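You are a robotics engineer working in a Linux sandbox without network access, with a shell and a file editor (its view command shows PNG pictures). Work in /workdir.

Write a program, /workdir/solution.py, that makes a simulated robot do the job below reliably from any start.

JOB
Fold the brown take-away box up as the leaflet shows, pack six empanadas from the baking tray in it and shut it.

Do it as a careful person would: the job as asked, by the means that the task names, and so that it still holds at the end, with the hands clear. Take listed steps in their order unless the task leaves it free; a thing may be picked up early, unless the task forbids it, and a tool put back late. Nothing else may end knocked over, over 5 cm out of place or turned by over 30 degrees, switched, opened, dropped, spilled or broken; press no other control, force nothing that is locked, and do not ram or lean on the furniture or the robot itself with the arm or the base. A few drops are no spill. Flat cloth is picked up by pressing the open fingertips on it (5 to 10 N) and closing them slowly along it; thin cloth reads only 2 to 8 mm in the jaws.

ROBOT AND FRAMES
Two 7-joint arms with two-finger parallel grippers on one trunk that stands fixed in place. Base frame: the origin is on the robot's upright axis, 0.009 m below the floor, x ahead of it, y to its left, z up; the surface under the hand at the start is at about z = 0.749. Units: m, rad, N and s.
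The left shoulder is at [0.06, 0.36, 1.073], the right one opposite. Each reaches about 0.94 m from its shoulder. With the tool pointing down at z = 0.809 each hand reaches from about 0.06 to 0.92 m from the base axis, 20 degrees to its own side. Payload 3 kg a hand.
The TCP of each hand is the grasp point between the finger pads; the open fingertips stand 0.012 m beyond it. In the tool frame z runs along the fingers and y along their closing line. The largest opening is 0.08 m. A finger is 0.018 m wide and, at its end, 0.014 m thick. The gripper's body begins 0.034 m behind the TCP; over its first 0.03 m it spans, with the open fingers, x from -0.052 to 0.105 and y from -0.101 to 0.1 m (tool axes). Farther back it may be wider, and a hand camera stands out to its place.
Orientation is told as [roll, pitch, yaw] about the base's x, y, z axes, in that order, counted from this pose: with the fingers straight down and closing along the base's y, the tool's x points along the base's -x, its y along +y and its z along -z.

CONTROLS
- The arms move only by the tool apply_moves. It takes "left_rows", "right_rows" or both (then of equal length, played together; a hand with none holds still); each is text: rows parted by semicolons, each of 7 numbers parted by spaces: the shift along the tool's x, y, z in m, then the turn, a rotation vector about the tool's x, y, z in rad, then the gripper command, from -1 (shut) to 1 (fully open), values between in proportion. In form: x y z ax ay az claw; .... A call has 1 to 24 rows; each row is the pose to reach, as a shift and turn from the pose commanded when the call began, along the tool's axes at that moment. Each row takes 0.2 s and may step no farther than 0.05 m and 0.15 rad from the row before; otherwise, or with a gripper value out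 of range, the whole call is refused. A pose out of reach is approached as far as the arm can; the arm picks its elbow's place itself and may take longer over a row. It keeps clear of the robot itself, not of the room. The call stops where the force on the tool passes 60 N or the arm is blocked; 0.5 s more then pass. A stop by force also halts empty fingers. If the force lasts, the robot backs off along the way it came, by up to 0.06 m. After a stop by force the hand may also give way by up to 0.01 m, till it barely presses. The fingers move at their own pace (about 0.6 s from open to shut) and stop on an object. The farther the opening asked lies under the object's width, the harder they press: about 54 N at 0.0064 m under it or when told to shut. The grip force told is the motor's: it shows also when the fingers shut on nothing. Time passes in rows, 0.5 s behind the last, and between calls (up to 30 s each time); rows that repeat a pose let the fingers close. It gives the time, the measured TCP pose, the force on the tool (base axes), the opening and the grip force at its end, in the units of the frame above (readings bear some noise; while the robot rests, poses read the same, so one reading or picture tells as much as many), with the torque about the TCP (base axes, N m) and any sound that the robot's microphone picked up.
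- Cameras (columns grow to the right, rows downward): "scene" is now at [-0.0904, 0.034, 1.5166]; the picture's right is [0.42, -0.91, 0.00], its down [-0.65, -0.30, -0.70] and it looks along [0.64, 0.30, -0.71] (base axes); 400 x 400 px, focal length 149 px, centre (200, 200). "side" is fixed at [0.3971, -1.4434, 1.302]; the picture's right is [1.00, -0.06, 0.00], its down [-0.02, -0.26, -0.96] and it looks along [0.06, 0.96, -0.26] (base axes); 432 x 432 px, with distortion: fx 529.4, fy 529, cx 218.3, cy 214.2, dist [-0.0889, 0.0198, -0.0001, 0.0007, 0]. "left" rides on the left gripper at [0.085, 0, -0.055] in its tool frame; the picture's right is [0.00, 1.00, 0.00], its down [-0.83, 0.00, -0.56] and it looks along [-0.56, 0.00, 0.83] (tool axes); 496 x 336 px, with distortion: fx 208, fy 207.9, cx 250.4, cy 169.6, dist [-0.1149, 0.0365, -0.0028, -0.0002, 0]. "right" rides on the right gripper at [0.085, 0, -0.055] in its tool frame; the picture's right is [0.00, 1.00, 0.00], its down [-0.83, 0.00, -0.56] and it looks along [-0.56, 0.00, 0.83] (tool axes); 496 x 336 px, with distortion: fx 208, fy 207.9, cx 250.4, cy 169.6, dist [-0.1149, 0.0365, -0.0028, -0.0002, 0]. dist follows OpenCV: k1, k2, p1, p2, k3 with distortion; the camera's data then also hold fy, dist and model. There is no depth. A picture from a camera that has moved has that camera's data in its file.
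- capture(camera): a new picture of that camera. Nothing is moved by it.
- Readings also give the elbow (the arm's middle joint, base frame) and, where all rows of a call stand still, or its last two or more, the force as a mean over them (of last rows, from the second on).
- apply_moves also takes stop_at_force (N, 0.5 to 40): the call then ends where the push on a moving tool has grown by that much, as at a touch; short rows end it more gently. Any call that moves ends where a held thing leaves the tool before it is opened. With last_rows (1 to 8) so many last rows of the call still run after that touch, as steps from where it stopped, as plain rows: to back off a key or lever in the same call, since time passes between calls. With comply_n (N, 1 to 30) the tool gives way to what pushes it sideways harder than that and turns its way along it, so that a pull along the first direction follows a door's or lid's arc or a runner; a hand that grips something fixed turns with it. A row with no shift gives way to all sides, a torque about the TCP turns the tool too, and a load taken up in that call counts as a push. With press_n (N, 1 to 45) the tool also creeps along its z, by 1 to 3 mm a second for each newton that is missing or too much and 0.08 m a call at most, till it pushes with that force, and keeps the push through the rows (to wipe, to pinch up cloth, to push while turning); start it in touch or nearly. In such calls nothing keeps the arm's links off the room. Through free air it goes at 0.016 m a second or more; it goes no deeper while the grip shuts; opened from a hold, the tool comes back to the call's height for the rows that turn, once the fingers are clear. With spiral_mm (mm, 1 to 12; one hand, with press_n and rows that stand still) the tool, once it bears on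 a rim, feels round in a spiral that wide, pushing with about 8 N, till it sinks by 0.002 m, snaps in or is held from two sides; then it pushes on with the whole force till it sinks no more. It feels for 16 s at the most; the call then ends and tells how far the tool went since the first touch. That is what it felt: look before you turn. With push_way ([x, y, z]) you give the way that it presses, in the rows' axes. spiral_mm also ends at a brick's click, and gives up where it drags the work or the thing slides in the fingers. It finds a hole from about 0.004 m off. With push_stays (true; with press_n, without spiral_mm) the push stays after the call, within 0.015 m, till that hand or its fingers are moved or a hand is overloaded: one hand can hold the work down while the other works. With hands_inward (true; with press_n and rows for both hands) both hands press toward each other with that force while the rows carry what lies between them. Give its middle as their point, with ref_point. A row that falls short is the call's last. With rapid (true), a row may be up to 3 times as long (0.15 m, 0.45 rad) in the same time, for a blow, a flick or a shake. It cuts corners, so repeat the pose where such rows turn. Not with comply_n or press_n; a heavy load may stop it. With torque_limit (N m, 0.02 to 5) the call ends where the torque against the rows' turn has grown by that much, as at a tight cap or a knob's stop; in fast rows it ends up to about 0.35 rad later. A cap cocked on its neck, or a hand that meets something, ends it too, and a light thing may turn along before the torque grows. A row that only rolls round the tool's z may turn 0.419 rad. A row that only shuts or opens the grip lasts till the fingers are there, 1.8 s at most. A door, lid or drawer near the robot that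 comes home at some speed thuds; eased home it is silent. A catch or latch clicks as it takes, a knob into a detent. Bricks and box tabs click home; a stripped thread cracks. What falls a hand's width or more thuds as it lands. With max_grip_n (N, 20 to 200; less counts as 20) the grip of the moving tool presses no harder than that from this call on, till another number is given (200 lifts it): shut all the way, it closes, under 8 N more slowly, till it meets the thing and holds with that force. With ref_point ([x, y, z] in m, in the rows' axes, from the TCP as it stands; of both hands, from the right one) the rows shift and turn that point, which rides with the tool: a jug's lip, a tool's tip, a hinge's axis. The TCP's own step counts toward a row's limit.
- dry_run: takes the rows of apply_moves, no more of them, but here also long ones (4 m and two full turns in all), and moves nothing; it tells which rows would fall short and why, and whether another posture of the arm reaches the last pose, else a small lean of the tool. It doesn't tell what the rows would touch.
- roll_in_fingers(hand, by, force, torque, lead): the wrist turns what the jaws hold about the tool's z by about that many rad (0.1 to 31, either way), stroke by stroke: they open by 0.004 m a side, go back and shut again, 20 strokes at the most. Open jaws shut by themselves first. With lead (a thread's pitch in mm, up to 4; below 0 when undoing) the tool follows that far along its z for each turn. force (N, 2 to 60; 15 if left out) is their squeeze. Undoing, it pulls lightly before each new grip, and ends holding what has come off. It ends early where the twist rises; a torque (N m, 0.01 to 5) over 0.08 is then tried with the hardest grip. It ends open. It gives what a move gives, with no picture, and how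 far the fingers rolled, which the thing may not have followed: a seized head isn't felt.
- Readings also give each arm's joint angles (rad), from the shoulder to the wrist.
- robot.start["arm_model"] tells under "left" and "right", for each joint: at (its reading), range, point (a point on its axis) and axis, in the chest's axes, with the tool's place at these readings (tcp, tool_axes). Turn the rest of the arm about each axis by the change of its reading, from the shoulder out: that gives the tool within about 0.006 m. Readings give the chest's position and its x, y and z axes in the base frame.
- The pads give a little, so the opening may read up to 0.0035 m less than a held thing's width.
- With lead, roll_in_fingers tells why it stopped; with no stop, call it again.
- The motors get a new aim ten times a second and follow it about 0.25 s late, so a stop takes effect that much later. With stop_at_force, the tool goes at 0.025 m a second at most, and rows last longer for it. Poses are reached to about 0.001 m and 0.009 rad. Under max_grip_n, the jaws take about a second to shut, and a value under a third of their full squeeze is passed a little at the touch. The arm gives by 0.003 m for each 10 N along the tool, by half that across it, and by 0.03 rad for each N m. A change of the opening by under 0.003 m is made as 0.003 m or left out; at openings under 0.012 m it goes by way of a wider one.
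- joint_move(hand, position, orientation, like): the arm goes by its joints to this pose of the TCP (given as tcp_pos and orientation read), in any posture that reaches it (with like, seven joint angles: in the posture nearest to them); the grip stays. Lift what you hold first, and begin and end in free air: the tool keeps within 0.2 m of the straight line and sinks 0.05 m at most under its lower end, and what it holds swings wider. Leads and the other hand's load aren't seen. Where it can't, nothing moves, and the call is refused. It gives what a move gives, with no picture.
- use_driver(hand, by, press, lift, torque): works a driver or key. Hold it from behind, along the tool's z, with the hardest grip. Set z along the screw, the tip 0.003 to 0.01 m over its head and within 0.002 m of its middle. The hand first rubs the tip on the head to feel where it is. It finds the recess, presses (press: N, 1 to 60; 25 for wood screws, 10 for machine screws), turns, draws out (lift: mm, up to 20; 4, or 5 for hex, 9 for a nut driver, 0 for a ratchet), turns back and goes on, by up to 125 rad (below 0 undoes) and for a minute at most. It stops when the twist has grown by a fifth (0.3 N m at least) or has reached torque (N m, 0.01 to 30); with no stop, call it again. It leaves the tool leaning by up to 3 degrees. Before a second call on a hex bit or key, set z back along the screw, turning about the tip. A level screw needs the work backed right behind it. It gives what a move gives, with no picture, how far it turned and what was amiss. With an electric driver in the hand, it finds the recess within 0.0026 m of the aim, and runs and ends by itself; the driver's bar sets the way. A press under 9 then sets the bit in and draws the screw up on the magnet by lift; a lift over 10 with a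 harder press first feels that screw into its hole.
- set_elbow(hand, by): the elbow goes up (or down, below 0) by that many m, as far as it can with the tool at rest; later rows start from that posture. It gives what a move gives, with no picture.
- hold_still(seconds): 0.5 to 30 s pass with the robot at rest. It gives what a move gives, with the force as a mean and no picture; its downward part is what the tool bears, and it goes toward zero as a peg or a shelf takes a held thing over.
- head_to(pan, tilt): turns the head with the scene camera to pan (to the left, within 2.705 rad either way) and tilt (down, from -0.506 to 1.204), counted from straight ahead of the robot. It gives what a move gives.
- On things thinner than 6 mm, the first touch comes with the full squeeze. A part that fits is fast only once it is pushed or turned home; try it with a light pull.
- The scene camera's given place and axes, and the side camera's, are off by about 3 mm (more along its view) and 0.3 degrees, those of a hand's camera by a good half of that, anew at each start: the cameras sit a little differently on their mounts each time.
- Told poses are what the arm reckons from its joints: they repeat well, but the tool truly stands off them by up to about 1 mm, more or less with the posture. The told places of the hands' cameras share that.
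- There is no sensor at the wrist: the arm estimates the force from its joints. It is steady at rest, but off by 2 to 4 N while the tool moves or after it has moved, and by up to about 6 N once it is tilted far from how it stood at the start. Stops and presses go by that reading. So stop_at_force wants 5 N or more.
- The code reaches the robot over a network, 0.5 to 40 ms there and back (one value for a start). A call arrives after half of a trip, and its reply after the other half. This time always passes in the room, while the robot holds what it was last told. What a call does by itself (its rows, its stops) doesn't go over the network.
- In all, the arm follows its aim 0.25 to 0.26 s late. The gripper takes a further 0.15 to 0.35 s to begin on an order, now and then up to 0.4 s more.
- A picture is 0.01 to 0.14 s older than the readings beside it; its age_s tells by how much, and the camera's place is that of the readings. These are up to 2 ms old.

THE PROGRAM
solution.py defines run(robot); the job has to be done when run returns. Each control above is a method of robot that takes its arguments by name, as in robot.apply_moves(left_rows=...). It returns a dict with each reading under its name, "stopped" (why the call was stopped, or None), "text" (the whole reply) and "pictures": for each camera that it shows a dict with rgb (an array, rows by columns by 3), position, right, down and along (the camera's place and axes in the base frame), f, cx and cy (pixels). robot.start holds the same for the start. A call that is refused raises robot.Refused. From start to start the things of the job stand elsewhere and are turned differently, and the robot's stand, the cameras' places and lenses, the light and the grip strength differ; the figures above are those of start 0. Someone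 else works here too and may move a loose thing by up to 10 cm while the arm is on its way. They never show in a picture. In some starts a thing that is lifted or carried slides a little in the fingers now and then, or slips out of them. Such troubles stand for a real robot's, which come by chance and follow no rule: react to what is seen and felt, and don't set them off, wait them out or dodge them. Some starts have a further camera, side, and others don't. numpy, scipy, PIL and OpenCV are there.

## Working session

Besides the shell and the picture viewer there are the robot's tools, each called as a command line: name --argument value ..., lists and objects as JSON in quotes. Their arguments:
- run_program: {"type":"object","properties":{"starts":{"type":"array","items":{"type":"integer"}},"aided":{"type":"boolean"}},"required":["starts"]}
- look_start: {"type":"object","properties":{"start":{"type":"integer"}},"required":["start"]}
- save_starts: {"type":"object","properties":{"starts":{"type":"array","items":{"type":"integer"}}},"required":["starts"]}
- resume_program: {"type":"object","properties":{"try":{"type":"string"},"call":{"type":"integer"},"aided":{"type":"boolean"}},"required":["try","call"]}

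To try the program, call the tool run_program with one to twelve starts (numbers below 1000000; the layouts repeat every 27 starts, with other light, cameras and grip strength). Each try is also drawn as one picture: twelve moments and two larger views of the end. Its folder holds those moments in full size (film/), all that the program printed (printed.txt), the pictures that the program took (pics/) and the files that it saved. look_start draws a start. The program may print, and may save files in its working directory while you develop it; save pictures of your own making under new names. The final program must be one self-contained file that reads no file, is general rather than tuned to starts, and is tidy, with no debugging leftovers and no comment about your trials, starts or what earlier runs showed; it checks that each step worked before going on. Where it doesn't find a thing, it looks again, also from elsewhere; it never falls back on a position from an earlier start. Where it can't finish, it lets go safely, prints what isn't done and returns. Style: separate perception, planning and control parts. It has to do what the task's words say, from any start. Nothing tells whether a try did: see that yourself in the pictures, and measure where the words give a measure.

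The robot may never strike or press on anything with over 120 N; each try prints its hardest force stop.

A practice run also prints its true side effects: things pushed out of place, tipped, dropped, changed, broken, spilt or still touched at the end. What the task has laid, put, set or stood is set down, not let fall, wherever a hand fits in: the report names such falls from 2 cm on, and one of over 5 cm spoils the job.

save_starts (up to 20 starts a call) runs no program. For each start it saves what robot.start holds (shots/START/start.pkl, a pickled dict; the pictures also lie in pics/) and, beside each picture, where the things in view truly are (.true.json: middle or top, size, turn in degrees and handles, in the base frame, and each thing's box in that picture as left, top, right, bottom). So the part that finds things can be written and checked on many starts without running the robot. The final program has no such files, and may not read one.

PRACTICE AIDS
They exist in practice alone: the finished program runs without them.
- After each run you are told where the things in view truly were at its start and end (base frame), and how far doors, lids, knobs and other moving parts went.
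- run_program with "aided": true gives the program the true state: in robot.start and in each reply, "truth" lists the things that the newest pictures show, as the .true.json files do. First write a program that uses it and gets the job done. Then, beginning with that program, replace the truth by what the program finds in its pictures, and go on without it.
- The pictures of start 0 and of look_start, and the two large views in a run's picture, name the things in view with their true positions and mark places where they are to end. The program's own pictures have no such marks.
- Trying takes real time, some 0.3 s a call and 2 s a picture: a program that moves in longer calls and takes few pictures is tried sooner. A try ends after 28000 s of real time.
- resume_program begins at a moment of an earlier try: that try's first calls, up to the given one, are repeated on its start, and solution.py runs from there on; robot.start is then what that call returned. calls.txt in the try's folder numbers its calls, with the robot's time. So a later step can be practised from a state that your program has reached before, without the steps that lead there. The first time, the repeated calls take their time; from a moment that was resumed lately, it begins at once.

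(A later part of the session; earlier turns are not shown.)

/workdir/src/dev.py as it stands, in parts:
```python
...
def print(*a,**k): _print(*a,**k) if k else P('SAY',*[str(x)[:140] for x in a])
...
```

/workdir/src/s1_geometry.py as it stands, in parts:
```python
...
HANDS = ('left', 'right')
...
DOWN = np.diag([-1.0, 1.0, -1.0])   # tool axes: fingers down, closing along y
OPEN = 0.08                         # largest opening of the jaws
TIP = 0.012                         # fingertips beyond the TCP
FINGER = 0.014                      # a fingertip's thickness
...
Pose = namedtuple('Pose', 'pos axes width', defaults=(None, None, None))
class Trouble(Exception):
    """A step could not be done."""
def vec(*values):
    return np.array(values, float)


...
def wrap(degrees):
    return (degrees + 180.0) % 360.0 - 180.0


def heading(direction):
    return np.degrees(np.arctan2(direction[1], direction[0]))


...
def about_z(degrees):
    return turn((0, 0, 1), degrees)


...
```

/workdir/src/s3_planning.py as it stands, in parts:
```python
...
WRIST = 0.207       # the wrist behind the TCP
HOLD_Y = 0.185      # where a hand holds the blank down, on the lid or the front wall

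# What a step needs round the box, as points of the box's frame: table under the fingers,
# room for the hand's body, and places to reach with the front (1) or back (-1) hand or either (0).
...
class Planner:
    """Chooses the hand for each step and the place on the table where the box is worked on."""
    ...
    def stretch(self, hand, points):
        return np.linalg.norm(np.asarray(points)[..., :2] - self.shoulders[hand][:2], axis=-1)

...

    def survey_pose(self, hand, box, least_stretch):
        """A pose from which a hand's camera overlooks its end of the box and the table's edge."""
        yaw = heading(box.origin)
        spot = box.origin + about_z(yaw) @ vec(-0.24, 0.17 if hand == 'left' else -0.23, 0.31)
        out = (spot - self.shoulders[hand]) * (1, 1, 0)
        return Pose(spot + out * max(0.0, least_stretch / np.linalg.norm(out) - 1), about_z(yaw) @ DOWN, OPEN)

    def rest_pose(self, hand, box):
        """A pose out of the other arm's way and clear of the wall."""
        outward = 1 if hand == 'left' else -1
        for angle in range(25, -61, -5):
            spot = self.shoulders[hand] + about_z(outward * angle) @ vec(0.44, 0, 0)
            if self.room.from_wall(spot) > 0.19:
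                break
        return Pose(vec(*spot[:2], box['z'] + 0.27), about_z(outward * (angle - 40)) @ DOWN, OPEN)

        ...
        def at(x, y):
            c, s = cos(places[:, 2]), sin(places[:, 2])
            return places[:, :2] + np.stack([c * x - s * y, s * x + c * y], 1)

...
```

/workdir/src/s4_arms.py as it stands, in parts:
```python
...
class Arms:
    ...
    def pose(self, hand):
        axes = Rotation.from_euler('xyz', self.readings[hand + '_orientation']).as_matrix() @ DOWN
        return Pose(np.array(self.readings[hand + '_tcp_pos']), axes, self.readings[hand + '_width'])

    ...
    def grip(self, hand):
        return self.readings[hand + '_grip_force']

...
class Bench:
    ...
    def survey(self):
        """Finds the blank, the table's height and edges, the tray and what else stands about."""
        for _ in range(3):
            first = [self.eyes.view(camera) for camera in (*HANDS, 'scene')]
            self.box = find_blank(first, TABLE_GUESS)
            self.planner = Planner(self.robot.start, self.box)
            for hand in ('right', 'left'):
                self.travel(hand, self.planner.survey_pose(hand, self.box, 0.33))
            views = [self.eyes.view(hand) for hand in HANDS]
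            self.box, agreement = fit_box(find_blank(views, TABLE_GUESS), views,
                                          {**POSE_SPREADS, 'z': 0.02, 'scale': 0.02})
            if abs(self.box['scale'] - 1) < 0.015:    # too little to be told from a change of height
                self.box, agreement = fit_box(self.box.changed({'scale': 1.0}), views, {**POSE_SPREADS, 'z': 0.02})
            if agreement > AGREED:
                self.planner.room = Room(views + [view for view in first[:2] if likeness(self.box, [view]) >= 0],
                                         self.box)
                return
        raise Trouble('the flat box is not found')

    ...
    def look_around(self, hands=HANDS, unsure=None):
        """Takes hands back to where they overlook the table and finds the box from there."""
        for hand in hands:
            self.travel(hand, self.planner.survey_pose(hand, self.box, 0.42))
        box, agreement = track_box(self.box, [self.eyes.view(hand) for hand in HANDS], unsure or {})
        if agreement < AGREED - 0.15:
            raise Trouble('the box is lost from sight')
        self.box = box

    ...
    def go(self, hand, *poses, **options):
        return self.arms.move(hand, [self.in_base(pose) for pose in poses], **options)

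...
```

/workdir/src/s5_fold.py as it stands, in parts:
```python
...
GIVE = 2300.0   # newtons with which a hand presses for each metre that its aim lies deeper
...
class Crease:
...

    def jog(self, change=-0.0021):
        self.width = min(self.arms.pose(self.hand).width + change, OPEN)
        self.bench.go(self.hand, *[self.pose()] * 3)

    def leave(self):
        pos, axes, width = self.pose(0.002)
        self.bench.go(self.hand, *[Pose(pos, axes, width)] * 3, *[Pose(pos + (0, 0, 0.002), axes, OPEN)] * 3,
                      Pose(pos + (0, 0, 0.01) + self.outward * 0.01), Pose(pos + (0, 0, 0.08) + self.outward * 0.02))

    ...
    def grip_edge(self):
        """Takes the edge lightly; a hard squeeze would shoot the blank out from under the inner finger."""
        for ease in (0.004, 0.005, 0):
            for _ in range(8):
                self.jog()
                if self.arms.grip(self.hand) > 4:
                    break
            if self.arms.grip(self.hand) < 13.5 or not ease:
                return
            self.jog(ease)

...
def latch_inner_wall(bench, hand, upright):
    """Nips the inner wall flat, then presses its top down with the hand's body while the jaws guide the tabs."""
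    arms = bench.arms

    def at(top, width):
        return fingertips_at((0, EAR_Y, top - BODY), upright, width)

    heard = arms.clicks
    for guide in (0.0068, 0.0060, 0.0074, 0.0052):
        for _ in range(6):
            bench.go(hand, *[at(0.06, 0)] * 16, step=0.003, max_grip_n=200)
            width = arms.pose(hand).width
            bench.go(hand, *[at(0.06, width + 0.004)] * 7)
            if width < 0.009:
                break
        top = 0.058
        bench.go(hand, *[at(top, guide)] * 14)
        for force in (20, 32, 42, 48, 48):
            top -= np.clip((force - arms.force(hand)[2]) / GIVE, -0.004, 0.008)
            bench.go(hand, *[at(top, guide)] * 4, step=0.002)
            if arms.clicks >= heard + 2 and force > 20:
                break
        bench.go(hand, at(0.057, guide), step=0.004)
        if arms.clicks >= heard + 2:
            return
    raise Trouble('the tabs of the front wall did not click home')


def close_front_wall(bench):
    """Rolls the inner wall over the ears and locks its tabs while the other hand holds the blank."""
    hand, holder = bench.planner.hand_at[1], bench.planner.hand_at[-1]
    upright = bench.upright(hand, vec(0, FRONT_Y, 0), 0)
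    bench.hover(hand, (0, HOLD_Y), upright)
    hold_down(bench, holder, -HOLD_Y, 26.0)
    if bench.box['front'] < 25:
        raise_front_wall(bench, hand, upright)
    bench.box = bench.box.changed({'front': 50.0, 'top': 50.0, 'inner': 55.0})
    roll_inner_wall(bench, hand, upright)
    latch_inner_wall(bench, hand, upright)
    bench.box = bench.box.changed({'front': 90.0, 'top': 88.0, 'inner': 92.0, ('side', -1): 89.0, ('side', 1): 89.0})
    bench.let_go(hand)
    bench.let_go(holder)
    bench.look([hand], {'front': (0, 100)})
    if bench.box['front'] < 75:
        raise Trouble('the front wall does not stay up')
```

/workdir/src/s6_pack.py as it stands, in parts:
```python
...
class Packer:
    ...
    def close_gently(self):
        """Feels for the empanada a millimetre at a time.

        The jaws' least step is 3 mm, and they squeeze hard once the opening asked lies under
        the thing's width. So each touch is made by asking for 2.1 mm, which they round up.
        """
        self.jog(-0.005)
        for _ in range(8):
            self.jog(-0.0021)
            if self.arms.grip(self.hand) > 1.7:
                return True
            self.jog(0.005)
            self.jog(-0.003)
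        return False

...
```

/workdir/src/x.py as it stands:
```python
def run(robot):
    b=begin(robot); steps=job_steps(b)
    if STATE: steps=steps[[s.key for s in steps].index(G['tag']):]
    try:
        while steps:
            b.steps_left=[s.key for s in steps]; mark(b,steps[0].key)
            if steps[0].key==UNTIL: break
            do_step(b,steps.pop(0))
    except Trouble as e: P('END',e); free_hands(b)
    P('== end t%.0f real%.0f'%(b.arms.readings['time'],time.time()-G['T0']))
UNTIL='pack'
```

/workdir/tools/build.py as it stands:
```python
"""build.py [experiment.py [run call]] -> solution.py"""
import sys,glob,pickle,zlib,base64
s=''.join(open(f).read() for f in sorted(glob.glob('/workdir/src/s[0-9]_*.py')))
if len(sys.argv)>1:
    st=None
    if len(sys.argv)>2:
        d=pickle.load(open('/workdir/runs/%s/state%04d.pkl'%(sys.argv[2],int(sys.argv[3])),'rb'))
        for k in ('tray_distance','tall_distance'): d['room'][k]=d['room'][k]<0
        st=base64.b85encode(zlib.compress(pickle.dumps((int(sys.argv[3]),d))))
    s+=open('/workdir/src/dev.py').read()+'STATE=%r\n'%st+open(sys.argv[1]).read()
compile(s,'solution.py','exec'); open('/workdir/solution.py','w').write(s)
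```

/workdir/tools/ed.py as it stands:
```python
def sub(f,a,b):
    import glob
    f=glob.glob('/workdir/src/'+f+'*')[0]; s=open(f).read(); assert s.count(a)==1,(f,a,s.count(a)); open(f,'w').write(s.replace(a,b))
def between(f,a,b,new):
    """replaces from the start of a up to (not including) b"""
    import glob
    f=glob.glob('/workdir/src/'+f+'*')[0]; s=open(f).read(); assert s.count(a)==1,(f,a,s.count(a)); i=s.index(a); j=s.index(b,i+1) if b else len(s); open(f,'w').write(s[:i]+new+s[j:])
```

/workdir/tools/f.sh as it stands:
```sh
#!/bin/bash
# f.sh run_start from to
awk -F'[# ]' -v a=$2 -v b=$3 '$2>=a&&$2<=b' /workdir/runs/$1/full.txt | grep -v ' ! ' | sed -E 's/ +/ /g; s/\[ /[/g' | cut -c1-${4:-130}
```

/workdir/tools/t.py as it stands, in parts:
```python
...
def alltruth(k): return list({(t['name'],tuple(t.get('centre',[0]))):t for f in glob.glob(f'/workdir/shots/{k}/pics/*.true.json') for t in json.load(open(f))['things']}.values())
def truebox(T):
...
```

```bash
cd /workdir && cat > /tmp/a.py <<'E'
exec(open('/workdir/tools/t.py').read())
for k in range(27):
    d=pickle.load(open(f'/workdir/shots/{k}/start.pkl','rb')) if os.path.exists(f'/workdir/shots/{k}/start.pkl') else None
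    if d is None: print(k,'none'); continue
    b=truebox(alltruth(k)); p=Planner(d,b)
    L,R=[p.survey_pose(h,b,0.33).pos for h in HANDS]
    yaw=heading(b.origin); s=[b.origin + about_z(yaw) @ vec(-0.24, y, 0.31) for y in (0.17,-0.23)]
    print(k,b.origin[:2].round(2),round(wrap(b['yaw'])),L[:2].round(2),R[:2].round(2),'d%.2f'%np.linalg.norm(L-R),'raw stretch %.2f %.2f'%(p.stretch('left',s[0]),p.stretch('right',s[1])),'start',np.round(d['left_tcp_pos'],2),np.round(d['right_tcp_pos'],2))
E
python /tmp/a.py
```

```text
0 [0.62 0.18] -17 [0.38 0.26] [ 0.45 -0.11] d0.38 raw stretch 0.29 0.46 start [0.44 0.47 1.06] [0.52 0.09 0.99]
1 [0.66 0.12] -23 [0.4  0.24] [ 0.47 -0.15] d0.40 raw stretch 0.36 0.46 start [0.43 0.45 1.03] [0.49 0.01 1.03]
2 [0.6 0.1] -16 [0.36 0.22] [ 0.4  -0.16] d0.38 raw stretch 0.30 0.39 start [0.36 0.46 1.04] [0.51 0.1  1.06]
3 [ 0.49 -0.05] -16 [0.29 0.12] [ 0.34 -0.19] d0.32 raw stretch 0.30 0.20 start [0.48 0.49 1.06] [ 0.58 -0.01  1.04]
4 [ 0.54 -0.15] -9 [0.35 0.08] [ 0.38 -0.27] d0.35 raw stretch 0.40 0.19 start [0.56 0.31 0.98] [ 0.65 -0.19  1.01]
5 [0.61 0.12] -16 [0.36 0.23] [ 0.42 -0.15] d0.39 raw stretch 0.31 0.41 start [0.44 0.54 1.06] [0.61 0.03 1.05]
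6 [ 0.63 -0.02] 2 [0.4  0.15] [ 0.38 -0.24] d0.40 raw stretch 0.40 0.34 start [0.38 0.36 0.99] [0.57 0.01 1.03]
7 [ 0.65 -0.06] -6 [0.43 0.13] [ 0.4  -0.27] d0.40 raw stretch 0.44 0.35 start [0.42 0.31 1.02] [ 0.41 -0.04  1.06]
8 [0.6  0.13] 21 [0.36 0.23] [ 0.41 -0.15] d0.38 raw stretch 0.29 0.41 start [0.38 0.52 1.04] [0.48 0.07 1.01]
9 [0.53 0.08] -23 [0.33 0.17] [ 0.34 -0.18] d0.35 raw stretch 0.26 0.32 start [0.38 0.4  1.08] [0.48 0.07 1.04]
10 [0.51 0.18] -5 [0.34 0.19] [ 0.36 -0.12] d0.31 raw stretch 0.19 0.39 start [0.41 0.51 1.01] [0.48 0.04 0.97]
11 [0.63 0.03] 10 [0.38 0.19] [ 0.4  -0.21] d0.40 raw stretch 0.36 0.37 start [0.5  0.46 1.  ] [0.48 0.04 1.02]
12 [ 0.53 -0.42] -44 [ 0.45 -0.14] [ 0.33 -0.55] d0.42 raw stretch 0.63 0.16 start [0.48 0.05 1.03] [ 0.52 -0.37  1.03]
13 [ 0.55 -0.05] 11 [0.33 0.14] [ 0.36 -0.23] d0.37 raw stretch 0.34 0.26 start [0.46 0.4  1.08] [0.48 0.   1.02]
14 [ 0.58 -0.09] -10 [0.37 0.12] [ 0.37 -0.26] d0.38 raw stretch 0.40 0.26 start [0.35 0.33 1.07] [ 0.62 -0.04  1.  ]
15 [0.61 0.08] 1 [0.36 0.21] [ 0.4  -0.18] d0.39 raw stretch 0.32 0.39 start [0.48 0.5  1.02] [0.48 0.02 0.98]
16 [ 0.57 -0.07] 11 [0.35 0.13] [ 0.37 -0.24] d0.37 raw stretch 0.37 0.26 start [0.4  0.43 1.07] [ 0.59 -0.03  1.06]
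17 [0.5  0.12] -24 [0.32 0.15] [ 0.32 -0.16] d0.31 raw stretch 0.21 0.33 start [0.4  0.54 1.03] [0.68 0.   0.98]
18 [0.54 0.03] -18 [0.32 0.16] [ 0.34 -0.19] d0.36 raw stretch 0.29 0.29 start [0.4  0.54 0.99] [0.48 0.09 1.09]
19 [ 0.66 -0.09] -28 [0.45 0.11] [ 0.39 -0.28] d0.40 raw stretch 0.46 0.34 start [0.54 0.38 1.  ] [ 0.41 -0.04  1.05]
20 [0.6  0.01] -36 [0.36 0.18] [ 0.36 -0.22] d0.40 raw stretch 0.35 0.33 start [0.48 0.48 1.08] [ 0.55 -0.02  1.09]
21 [0.61 0.16] 17 [0.37 0.25] [ 0.43 -0.13] d0.38 raw stretch 0.29 0.44 start [0.4  0.54 1.01] [0.57 0.03 1.03]
22 [0.6  0.18] 11 [0.37 0.26] [ 0.44 -0.11] d0.37 raw stretch 0.28 0.45 start [0.37 0.49 1.05] [0.63 0.05 1.06]
23 [0.49 0.03] 16 [0.3  0.13] [ 0.33 -0.17] d0.30 raw stretch 0.25 0.26 start [0.43 0.51 0.99] [0.48 0.09 1.07]
24 [0.6  0.08] 13 [0.35 0.21] [ 0.39 -0.18] d0.39 raw stretch 0.32 0.38 start [0.36 0.38 1.07] [ 0.57 -0.    1.  ]
25 [0.61 0.12] -4 [0.37 0.23] [ 0.42 -0.15] d0.39 raw stretch 0.31 0.42 start [0.45 0.48 1.01] [0.54 0.01 1.03]
26 [0.57 0.13] -7 [0.35 0.21] [ 0.38 -0.15] d0.36 raw stretch 0.26 0.39 start [0.38 0.55 0.99] [0.41 0.04 1.09]
```

```bash
cd /workdir && cat > /tmp/e.py <<'E'
exec(open('/workdir/tools/ed.py').read())
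between('s3','    def survey_pose(','    def rest_pose(','''    def survey_pose(self, hand, box):
        """A pose from which a hand's camera overlooks its end of the box and the table's edge."""
        axes = about_z(heading(box.origin))
        spot = box.origin + axes @ LOOKOUTS[hand]
        out = (spot - self.shoulders[hand]) * (1, 1, 0)
        return Pose(spot + out * max(0.0, 0.33 / np.linalg.norm(out) - 1), axes @ DOWN, OPEN)

    def lookout_pose(self, hand, box):
        """The same for the box alone, with the arm less drawn in."""
        axes = about_z(heading(box.origin))
        spot = box.origin + axes @ LOOKOUTS[hand]
        while self.stretch(hand, spot) < 0.4:
            spot += 0.01 * axes[:, 0]
        return Pose(spot, axes @ DOWN, OPEN)

''')
sub('s3',"HOLD_Y = 0.185      # where a hand holds the blank down, on the lid or the front wall\n","HOLD_Y = 0.185      # where a hand holds the blank down, on the lid or the front wall\nLOOKOUTS = {'left': vec(-0.24, 0.17, 0.31), 'right': vec(-0.24, -0.23, 0.31)}   # from the box, as the robot faces it\n")
sub('s4','self.planner.survey_pose(hand, self.box, 0.33)','self.planner.survey_pose(hand, self.box)')
sub('s4','self.planner.survey_pose(hand, self.box, 0.42)','self.planner.lookout_pose(hand, self.box)')
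between('s5','    heard = arms.clicks\n','def close_front_wall','''    heard, slack = arms.clicks, 0.0
    for _ in range(8):
        for _ in range(6):
            bench.go(hand, *[at(0.06, 0)] * 16, step=0.003, max_grip_n=200)
            width, squeeze = arms.pose(hand).width, arms.grip(hand)
            bench.go(hand, *[at(0.06, width + 0.004)] * 7)
            if width < 0.0082:
                break
        top, guide = 0.058, 0.0081 - 4 * width / max(squeeze, 20) + slack
        bench.go(hand, *[at(top, guide)] * 14)
        for force in (20, 32, 42, 48, 49, 50):
            top -= np.clip((force - arms.force(hand)[2]) / GIVE, -0.004, 0.008)
            bench.go(hand, *[at(top, guide)] * 5, step=0.002)
            if arms.clicks >= heard + 2 and force > 20:
                break
        slack += 0.0004 if arms.grip(hand) > 15 else -0.0005    # tight jaws brake the wall, loose ones miss the slots
        bench.go(hand, at(0.057, guide), *[at(0.06, 0.012)] * 7, step=0.004)
        if arms.clicks >= heard + 2:
            return
    raise Trouble('the tabs of the front wall did not click home')


''')
E
python /tmp/e.py && sed -i "s/^UNTIL=.*/UNTIL='lid'/" src/x.py && python tools/build.py src/x.py
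```

```text
(no output)
```

run_program --starts '[6,13,10]' --aided true

```text
start 6: the program ran to its end; ended at 773 s after 704 calls; force stops 0; side effects: none; picture: runs/067_start6/film.png
truly, at the start (base frame, m): brown take-away box middle [0.631, -0.024, 0.733], turned -178.0 degrees; empanada middle [0.632, 0.304, 0.747], turned 165.0 degrees; brown take-away box inside top [0.631, -0.026, 0.734], turned -178.0 degrees; empanada middle [0.649, 0.382, 0.747], turned 172.0 degrees; empanada middle [0.866, 0.335, 0.747], turned 171.0 degrees; empanada middle [0.758, 0.358, 0.747], turned 163.0 degrees; empanada middle [0.741, 0.281, 0.747], turned 170.0 degrees; empanada middle [0.85, 0.258, 0.747], turned 166.0 degrees; brown take-away box right side middle [0.498, -0.03, 0.733], turned to 0.0 degrees (shut 90.0, open 0.0); brown take-away box front wall middle [0.625, 0.108, 0.733], turned to -0.0 degrees (shut 90.0, open 0.0); brown take-away box right front ear middle [0.493, 0.102, 0.733], turned to -0.0 degrees (shut 90.0, open 0.0); brown take-away box wall top middle [0.624, 0.137, 0.733], turned to -0.0 degrees (shut 90.0, open 0.0); brown take-away box inner wall middle [0.623, 0.165, 0.733], turned to -0.0 degrees (shut 90.0, open 0.0); brown take-away box back wall middle [0.636, -0.156, 0.733], turned to -0.0 degrees (shut 90.0, open 0.0); brown take-away box right back ear middle [0.504, -0.161, 0.733], turned to 0.0 degrees (shut 90.0, open 0.0); brown take-away box left side middle [0.763, -0.019, 0.733], turned to 0.0 degrees (shut 90.0, open 0.0)
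truly, at the end (base frame, m): brown take-away box middle [0.673, -0.007, 0.733], turned -177.0 degrees; empanada middle [0.632, 0.304, 0.747], turned 165.0 degrees; brown take-away box inside top [0.673, -0.009, 0.734], turned -177.0 degrees; empanada middle [0.649, 0.382, 0.747], turned 172.0 degrees; empanada middle [0.866, 0.335, 0.747], turned 171.0 degrees; empanada middle [0.758, 0.358, 0.747], turned 163.0 degrees; empanada middle [0.741, 0.281, 0.747], turned 170.0 degrees; empanada middle [0.85, 0.258, 0.747], turned 166.0 degrees; brown take-away box right side middle [0.54, -0.014, 0.733], turned to 0.0 degrees (shut 90.0, open 0.0); brown take-away box right back ear middle [0.547, -0.145, 0.733], turned to 0.1 degrees (shut 90.0, open 0.0); brown take-away box right front ear middle [0.534, 0.118, 0.733], turned to 0.0 degrees (shut 90.0, open 0.0); brown take-away box back wall middle [0.679, -0.139, 0.733], turned to -0.0 degrees (shut 90.0, open 0.0); brown take-away box front wall middle [0.666, 0.125, 0.733], turned to 0.0 degrees (shut 90.0, open 0.0); brown take-away box wall top middle [0.665, 0.154, 0.733], turned to -0.0 degrees (shut 90.0, open 0.0); brown take-away box inner wall middle [0.663, 0.182, 0.733], turned to -0.0 degrees (shut 90.0, open 0.0); brown take-away box right lid wing middle [0.562, -0.276, 0.733], turned to 0.0 degrees (shut 90.0, open 0.0)
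truly, parts that move: brown take-away box right side turns from 90 (shut) to 0 (open) degrees: 0 at the start, 0 to 0 on the way, 0 at the end; brown take-away box front wall turns from 90 (shut) to 0 (open) degrees: -0 at the start, -0 to -0 on the way, 0 at the end; brown take-away box right front ear turns from 90 (shut) to 0 (open) degrees: -0 at the start, -0 to -0 on the way, 0 at the end; brown take-away box wall top turns from 90 (shut) to 0 (open) degrees: -0 at the start, -0 to -0 on the way, -0 at the end; brown take-away box inner wall turns from 90 (shut) to 0 (open) degrees: -0 at the start, -0 to -0 on the way, -0 at the end; brown take-away box back wall turns from 90 (shut) to 0 (open) degrees: -0 at the start, -0 to -0 on the way, -0 at the end; brown take-away box right back ear turns from 90 (shut) to 0 (open) degrees: 0 at the start, 0 to 0.1 on the way, 0.1 at the end; brown take-away box left side turns from 90 (shut) to 0 (open) degrees: 0 at the start, 0 to 0 on the way, 0 at the end

start 13: the program ran to its end; ended at 801 s after 734 calls; force stops 0; side effects: none; picture: runs/067_start13/film.png
truly, at the start (base frame, m): brown take-away box middle [0.554, -0.045, 0.75], turned -169.0 degrees; empanada middle [0.682, 0.27, 0.764], turned 123.0 degrees; brown take-away box inside top [0.554, -0.047, 0.751], turned -169.0 degrees; empanada middle [0.628, 0.495, 0.764], turned 129.0 degrees; empanada middle [0.558, 0.446, 0.764], turned 122.0 degrees; empanada middle [0.752, 0.319, 0.764], turned 128.0 degrees; empanada middle [0.62, 0.358, 0.764], turned 127.0 degrees; empanada middle [0.69, 0.407, 0.764], turned 120.0 degrees; brown take-away box front wall middle [0.529, 0.084, 0.75], turned to -0.0 degrees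 (shut 90.0, open 0.0); brown take-away box right side middle [0.424, -0.07, 0.75], turned to 0.0 degrees (shut 90.0, open 0.0); brown take-away box right front ear middle [0.399, 0.06, 0.75], turned to -0.0 degrees (shut 90.0, open 0.0); brown take-away box wall top middle [0.524, 0.113, 0.75], turned to -0.0 degrees (shut 90.0, open 0.0); brown take-away box inner wall middle [0.518, 0.141, 0.75], turned to -0.0 degrees (shut 90.0, open 0.0); brown take-away box left side middle [0.684, -0.021, 0.75], turned to 0.0 degrees (shut 90.0, open 0.0); brown take-away box back wall middle [0.578, -0.175, 0.75], turned to -0.0 degrees (shut 90.0, open 0.0); brown take-away box left front ear middle [0.659, 0.109, 0.75], turned to -0.0 degrees (shut 90.0, open 0.0)
truly, at the end (base frame, m): brown take-away box middle [0.59, -0.025, 0.75], turned -170.0 degrees; empanada middle [0.682, 0.27, 0.764], turned 123.0 degrees; brown take-away box inside top [0.59, -0.027, 0.751], turned -170.0 degrees; empanada middle [0.628, 0.495, 0.764], turned 129.0 degrees; empanada middle [0.558, 0.446, 0.764], turned 122.0 degrees; empanada middle [0.752, 0.319, 0.764], turned 128.0 degrees; empanada middle [0.62, 0.358, 0.764], turned 127.0 degrees; empanada middle [0.69, 0.407, 0.764], turned 120.0 degrees; brown take-away box right side middle [0.46, -0.049, 0.75], turned to 0.0 degrees (shut 90.0, open 0.0); brown take-away box right back ear middle [0.483, -0.178, 0.75], turned to 0.1 degrees (shut 90.0, open 0.0); brown take-away box right front ear middle [0.437, 0.081, 0.75], turned to 0.0 degrees (shut 90.0, open 0.0); brown take-away box back wall middle [0.613, -0.155, 0.75], turned to -0.0 degrees (shut 90.0, open 0.0); brown take-away box front wall middle [0.567, 0.105, 0.75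], turned to 0.0 degrees (shut 90.0, open 0.0); brown take-away box wall top middle [0.562, 0.133, 0.75], turned to -0.0 degrees (shut 90.0, open 0.0); brown take-away box inner wall middle [0.557, 0.161, 0.75], turned to -0.0 degrees (shut 90.0, open 0.0); brown take-away box right lid wing middle [0.515, -0.306, 0.75], turned to 0.0 degrees (shut 90.0, open 0.0)
truly, parts that move: brown take-away box front wall turns from 90 (shut) to 0 (open) degrees: -0 at the start, -0 to -0 on the way, 0 at the end; brown take-away box right side turns from 90 (shut) to 0 (open) degrees: 0 at the start, 0 to 0 on the way, 0 at the end; brown take-away box right front ear turns from 90 (shut) to 0 (open) degrees: -0 at the start, -0 to -0 on the way, 0 at the end; brown take-away box wall top turns from 90 (shut) to 0 (open) degrees: -0 at the start, -0 to -0 on the way, -0 at the end; brown take-away box inner wall turns from 90 (shut) to 0 (open) degrees: -0 at the start, -0 to -0 on the way, -0 at the end; brown take-away box left side turns from 90 (shut) to 0 (open) degrees: 0 at the start, 0 to 0 on the way, 0 at the end; brown take-away box back wall turns from 90 (shut) to 0 (open) degrees: -0 at the start, -0 to -0 on the way, -0 at the end; brown take-away box left front ear turns from 90 (shut) to 0 (open) degrees: -0 at the start, -0 to -0 on the way, -0 at the end

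start 10: the program ran to its end; ended at 860 s after 793 calls; force stops 0; side effects: none; picture: runs/067_start10/film.png
truly, at the start (base frame, m): brown take-away box middle [0.511, 0.181, 0.734], turned 175.0 degrees; empanada middle [0.326, 0.559, 0.749], turned -168.0 degrees; brown take-away box inside top [0.511, 0.18, 0.736], turned 175.0 degrees; empanada middle [0.338, 0.48, 0.749], turned -175.0 degrees; empanada middle [0.551, 0.592, 0.749], turned -169.0 degrees; empanada middle [0.563, 0.513, 0.749], turned -174.0 degrees; empanada middle [0.45, 0.496, 0.749], turned -170.0 degrees; empanada middle [0.439, 0.575, 0.749], turned -177.0 degrees; brown take-away box back wall middle [0.499, 0.05, 0.734], turned to -0.0 degrees (shut 90.0, open 0.0); brown take-away box lid middle [0.487, -0.077, 0.734], turned to 0.0 degrees (shut 90.0, open 0.0); brown take-away box right back ear middle [0.367, 0.062, 0.734], turned to 0.0 degrees (shut 90.0, open 0.0); baking tray middle [0.445, 0.535, 0.738], turned -82.0 degrees; brown take-away box left back ear middle [0.63, 0.038, 0.734], turned to 0.0 degrees (shut 90.0, open 0.0); brown take-away box right lid wing middle [0.364, -0.07, 0.734], turned to 0.0 degrees (shut 90.0, open 0.0); brown take-away box left lid wing middle [0.609, -0.092, 0.734], turned to 0.0 degrees (shut 90.0, open 0.0); brown take-away box right side middle [0.379, 0.193, 0.734], turned to 0.0 degrees (shut 90.0, open 0.0)
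truly, at the end (base frame, m): brown take-away box middle [0.527, 0.178, 0.734], turned 176.0 degrees; empanada middle [0.326, 0.559, 0.749], turned -168.0 degrees; brown take-away box inside top [0.527, 0.176, 0.736], turned 176.0 degrees; empanada middle [0.338, 0.48, 0.749], turned -175.0 degrees; empanada middle [0.551, 0.592, 0.749], turned -169.0 degrees; empanada middle [0.563, 0.513, 0.749], turned -174.0 degrees; empanada middle [0.45, 0.496, 0.749], turned -170.0 degrees; empanada middle [0.439, 0.575, 0.749], turned -177.0 degrees; brown take-away box right side middle [0.394, 0.187, 0.734], turned to 0.0 degrees (shut 90.0, open 0.0); brown take-away box right front ear middle [0.404, 0.318, 0.734], turned to 0.0 degrees (shut 90.0, open 0.0); brown take-away box right back ear middle [0.385, 0.056, 0.734], turned to 0.0 degrees (shut 90.0, open 0.0); brown take-away box front wall middle [0.536, 0.309, 0.734], turned to 0.0 degrees (shut 90.0, open 0.0); brown take-away box back wall middle [0.517, 0.046, 0.734], turned to -0.0 degrees (shut 90.0, open 0.0); brown take-away box wall top middle [0.538, 0.338, 0.734], turned to -0.0 degrees (shut 90.0, open 0.0); brown take-away box inner wall middle [0.54, 0.367, 0.734], turned to -0.0 degrees (shut 90.0, open 0.0); brown take-away box right lid wing middle [0.385, -0.076, 0.734], turned to 0.0 degrees (shut 90.0, open 0.0)
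truly, parts that move: brown take-away box back wall turns from 90 (shut) to 0 (open) degrees: -0 at the start, -0 to -0 on the way, -0 at the end; brown take-away box lid turns from 90 (shut) to 0 (open) degrees: 0 at the start, 0 to 0 on the way, -0 at the end; brown take-away box right back ear turns from 90 (shut) to 0 (open) degrees: 0 at the start, 0 to 0 on the way, 0 at the end; brown take-away box left back ear turns from 90 (shut) to 0 (open) degrees: 0 at the start, 0 to 0 on the way, 0 at the end; brown take-away box right lid wing turns from 90 (shut) to 0 (open) degrees: 0 at the start, 0 to 0 on the way, 0 at the end; brown take-away box left lid wing turns from 90 (shut) to 0 (open) degrees: 0 at the start, 0 to 0 on the way, 0 at the end; brown take-away box right side turns from 90 (shut) to 0 (open) degrees: 0 at the start, 0 to 0 on the way, 0 at the end; brown take-away box inner wall turns from 90 (shut) to 0 (open) degrees: -0 at the start, -0 to -0 on the way, -0 at the end
```

```bash
cd /workdir && tools/f.sh 067_start6 14 42; echo; tools/f.sh 067_start10 14 40; grep -n "def lift_edge" -B22 -A28 runs/063_start6/solution.py | sed -n '1,200p' | grep -v '^--' | cut -d- -f2- | sed -n '14,52p'; grep -n "def squeeze" -A12 runs/063_start6/solution.py
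```

```text
#15 angle:1032 r[-117 1 149] t0.1 F[-1 0 0] w80.0/80.0 g0 
#16 look 0.96 d[1 1 0] y-0 S- -1(0)
#17 stand:1038 r[-122 0 19] t-1.9 F[-1 1 0] w80.0/79.0 g0 
#18 stand:1039 r[-123 0 12] t-1.4 F[-8 -5 27] w80.0/79.0 g0 
#19 stand_on_:1056 r[-123 0 12] t-1.3 F[-9 -6 27] w80.0/79.0 g0 
#20 stand_on_:1056 r[-121 0 12] t-1.3 F[-6 -5 24] w79.4/79.0 g0 d[2 1 0] y-0
#21 stand_on_:1056 r[-121 1 12] t-1.2 F[-5 -4 24] w79.3/79.0 g0 d[3 1 0] y-0
#22 stand_on_:1060 r[-121 1 12] t-1.3 F[-5 -4 27] w79.4/79.0 g0 
#23 jog:1043 r[-121 1 12] t-1.3 F[-5 -5 27] w79.4/77.3 g0 
#24 jog:1043 r[-121 1 12] t-1.3 F[-5 -5 27] w79.5/77.3 g0 
#25 jog:1043 r[-121 1 12] t-1.3 F[-5 -5 27] w79.5/77.4 g0 d[3 2 0] y-0
#26 jog:1043 r[-121 1 12] t-1.3 F[-5 -5 27] w79.6/77.4 g0 
#27 jog:1043 r[-121 1 12] t-1.3 F[-5 -4 27] w79.6/77.5 g0 
#28 jog:1043 r[-121 1 12] t-1.3 F[-5 -4 27] w79.6/77.5 g0 
#29 jog:1043 r[-121 1 12] t-1.3 F[-5 -4 27] w79.8/77.5 g0 
#30 jog:1043 r[-121 1 12] t-1.3 F[-5 -4 27] w79.8/77.7 g0 
#31 leave:1047 r[-142 -1 96] t-0.6 F[0 0 0] w80.0/80.0 g0 d[2 1 0] y-0
#32 angle:1030 r[-26 0 150] t0.0 F[0 0 0] w80.0/80.0 g0 
#34 angle:1032 r[-116 0 150] t0.0 F[0 0 0] w80.0/80.0 g0 
#35 look 0.95 d[0 0 0] y-0 S- -1(0)
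#36 stand:1038 r[-123 0 19] t-2.2 F[1 0 1] w80.0/79.0 g0 
#37 stand:1039 r[-123 0 12] t-1.4 F[-8 -5 28] w80.0/79.0 g0 
#38 stand_on_:1056 r[-123 0 12] t-1.3 F[-9 -6 26] w79.8/79.0 g0 
#39 stand_on_:1056 r[-121 0 12] t-1.3 F[-6 -4 22] w79.3/79.0 g0 d[1 1 0] y-0
#40 stand_on_:1056 r[-121 1 12] t-1.2 F[-5 -5 24] w79.3/79.0 g0 
#41 stand_on_:1056 r[-121 0 12] t-1.2 F[-8 -5 27] w79.3/79.0 g0 
#42 stand_on_:1056 r[-121 1 13] t-0.6 F[-8 -6 26] w79.2/79.0 g0 d[2 1 0] y-0

#15 angle:1032 l[-115 1 149] t0.2 F[1 1 -1] w80.0/80.0 g0 
#16 look 0.97 d[2 -1 0] y0 S- -0(0)
#17 stand:1038 l[-124 0 19] t1.7 F[-3 -2 0] w80.0/79.0 g0 
#18 stand:1039 l[-123 0 13] t1.2 F[-7 0 35] w80.0/79.0 g0 
#19 stand_on_:1056 l[-123 0 13] t1.2 F[-7 1 28] w79.4/79.0 g0 
#20 stand_on_:1056 l[-123 0 13] t1.2 F[-7 2 27] w79.6/79.0 g0 
#21 stand_on_:1056 l[-123 -1 13] t1.2 F[-7 2 26] w79.6/79.0 g0 
#22 stand_on_:1056 l[-123 0 14] t0.9 F[-8 2 27] w79.6/79.0 g0 
#23 stand_on_:1060 l[-123 -1 13] t1.2 F[-9 4 29] w79.6/79.0 g0 
#24 jog:1043 l[-123 -1 13] t1.1 F[-11 1 30] w79.6/77.5 g0 
#25 jog:1043 l[-123 -1 13] t1.1 F[-11 1 30] w79.6/77.5 g0 
#26 jog:1043 l[-123 -1 13] t1.1 F[-11 1 30] w79.7/77.5 g0 
#27 jog:1043 l[-123 -1 13] t1.1 F[-11 1 30] w79.7/77.6 g0 
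#28 jog:1043 l[-123 -1 13] t1.1 F[-11 1 30] w79.7/77.6 g0 
#29 jog:1043 l[-123 -1 13] t1.1 F[-11 1 30] w79.8/77.6 g0 
#30 jog:1043 l[-123 -1 13] t1.1 F[-11 1 30] w79.8/77.7 g0 
#31 jog:1043 l[-123 -1 13] t1.1 F[-11 1 30] w79.8/77.7 g0 
#32 leave:1047 l[-143 -1 97] t-0.2 F[-2 -2 0] w80.0/80.0 g0 
#33 angle:1030 l[-25 -1 150] t-0.5 F[-1 -2 0] w80.0/80.0 g0 
#35 angle:1032 l[-116 0 149] t0.3 F[1 -1 0] w80.0/80.0 g0 
#36 look 0.96 d[1 -1 0] y0 S- -0(0)
#37 stand:1038 l[-124 0 19] t1.7 F[-2 -1 1] w80.0/79.0 g0 
#38 stand:1039 l[-124 0 13] t1.3 F[-7 3 34] w80.0/79.0 g0 
#39 stand_on_:1056 l[-124 0 13] t1.2 F[-7 3 27] w79.6/79.0 g0 
#40 stand_on_:1056 l[-124 0 13] t1.2 F[-9 3 27] w79.4/79.0 g0 
    def squeeze(self):
        self.width = self.arms.pose(self.hand).width - 0.0032
        self.bench.go(self.hand, *[self.pose()] * 3)

    def leave(self):
        pos, axes, width = self.pose(0.002)
        self.bench.go(self.hand, *[Pose(pos, axes, width)] * 3, *[Pose(pos + (0, 0, 0.002), axes, OPEN)] * 3,
                      Pose(pos + (0, 0, 0.01) + self.outward * 0.01), Pose(pos + (0, 0, 0.08) + self.outward * 0.02))

1020:    def lift_edge(self, angle):
        """Squeezes the flap's edge against the outer pad and rocks the hand, so that the edge comes along."""
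        bench, hand, force = self.bench, self.hand, 30.0
        flat = self.length * sin(angle) < 0.005
        self.pivot = OPEN - 0.005 - self.length * cos(angle) + FINGER
        self.tilt = -2.0 if flat else 2.0
        self.stand(force)
        if flat:
            level = self.measured_tilt()
            for lean in (1.5,) + (0.5,) * 7:
                self.tilt += lean
                self.keep_pressing(force)
                bench.go(hand, self.pose())
                if self.measured_tilt() - level > 0.2:
                    break
            self.tilt -= self.measured_tilt() - level + 0.7
            bench.go(hand, self.pose())
        for _ in range(8):
            self.squeeze()
            if self.arms.grip(hand) > (12.5 if flat else 8):
                break
        while self.tilt < 33 and self.arms.grip(hand) > 2:
            self.tilt += 7 if self.tilt < 2 else 3
            self.keep_pressing(force)
            bench.go(hand, self.pose())
            for _ in range(2):
                if self.arms.grip(hand) < 10:
                    self.squeeze()
        if self.arms.grip(hand) > 2:
1011:    def squeeze(self):
1012-        self.width = self.arms.pose(self.hand).width - 0.0032
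1013-        self.bench.go(self.hand, *[self.pose()] * 3)
1014-
1015-    def leave(self):
1016-        pos, axes, width = self.pose(0.002)
1017-        self.bench.go(self.hand, *[Pose(pos, axes, width)] * 3, *[Pose(pos + (0, 0, 0.002), axes, OPEN)] * 3,
1018-                      Pose(pos + (0, 0, 0.01) + self.outward * 0.01), Pose(pos + (0, 0, 0.08) + self.outward * 0.02))
1019-
1020-    def lift_edge(self, angle):
1021-        """Squeezes the flap's edge against the outer pad and rocks the hand, so that the edge comes along."""
1022-        bench, hand, force = self.bench, self.hand, 30.0
1023-        flat = self.length * sin(angle) < 0.005
```

```bash
cd /workdir && cat > /tmp/e.py <<'E'
exec(open('/workdir/tools/ed.py').read())
between('s5','    def jog(self, change=-0.0021):','    def leave(','''    def set_jaws(self, width):
        self.width = min(width, OPEN)
        self.bench.go(self.hand, *[self.pose()] * 3)

    def squeeze(self):
        self.set_jaws(min(self.arms.pose(self.hand).width, self.width) - LEAST_STEP)

''')
sub('s5','''                self.jog()
                if self.arms.grip(self.hand) > 4:''','''                self.squeeze()
                if self.arms.grip(self.hand) > 4:''')
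sub('s5','self.jog(ease)','self.set_jaws(self.arms.pose(self.hand).width + ease)')
sub('s5','''                    self.jog()
''','''                    self.squeeze()
''')
sub('s1',"TIP = 0.012 ","LEAST_STEP = 0.0021                 # the least order that moves the jaws; they make it 3 mm\nTIP = 0.012 ")
sub('s6','self.jog(-0.0021)','self.jog(-LEAST_STEP)')
E
python /tmp/e.py && python tools/build.py src/x.py; rm -rf runs/067_*/pics runs/067_*/view*
```

```text
(no output)
```

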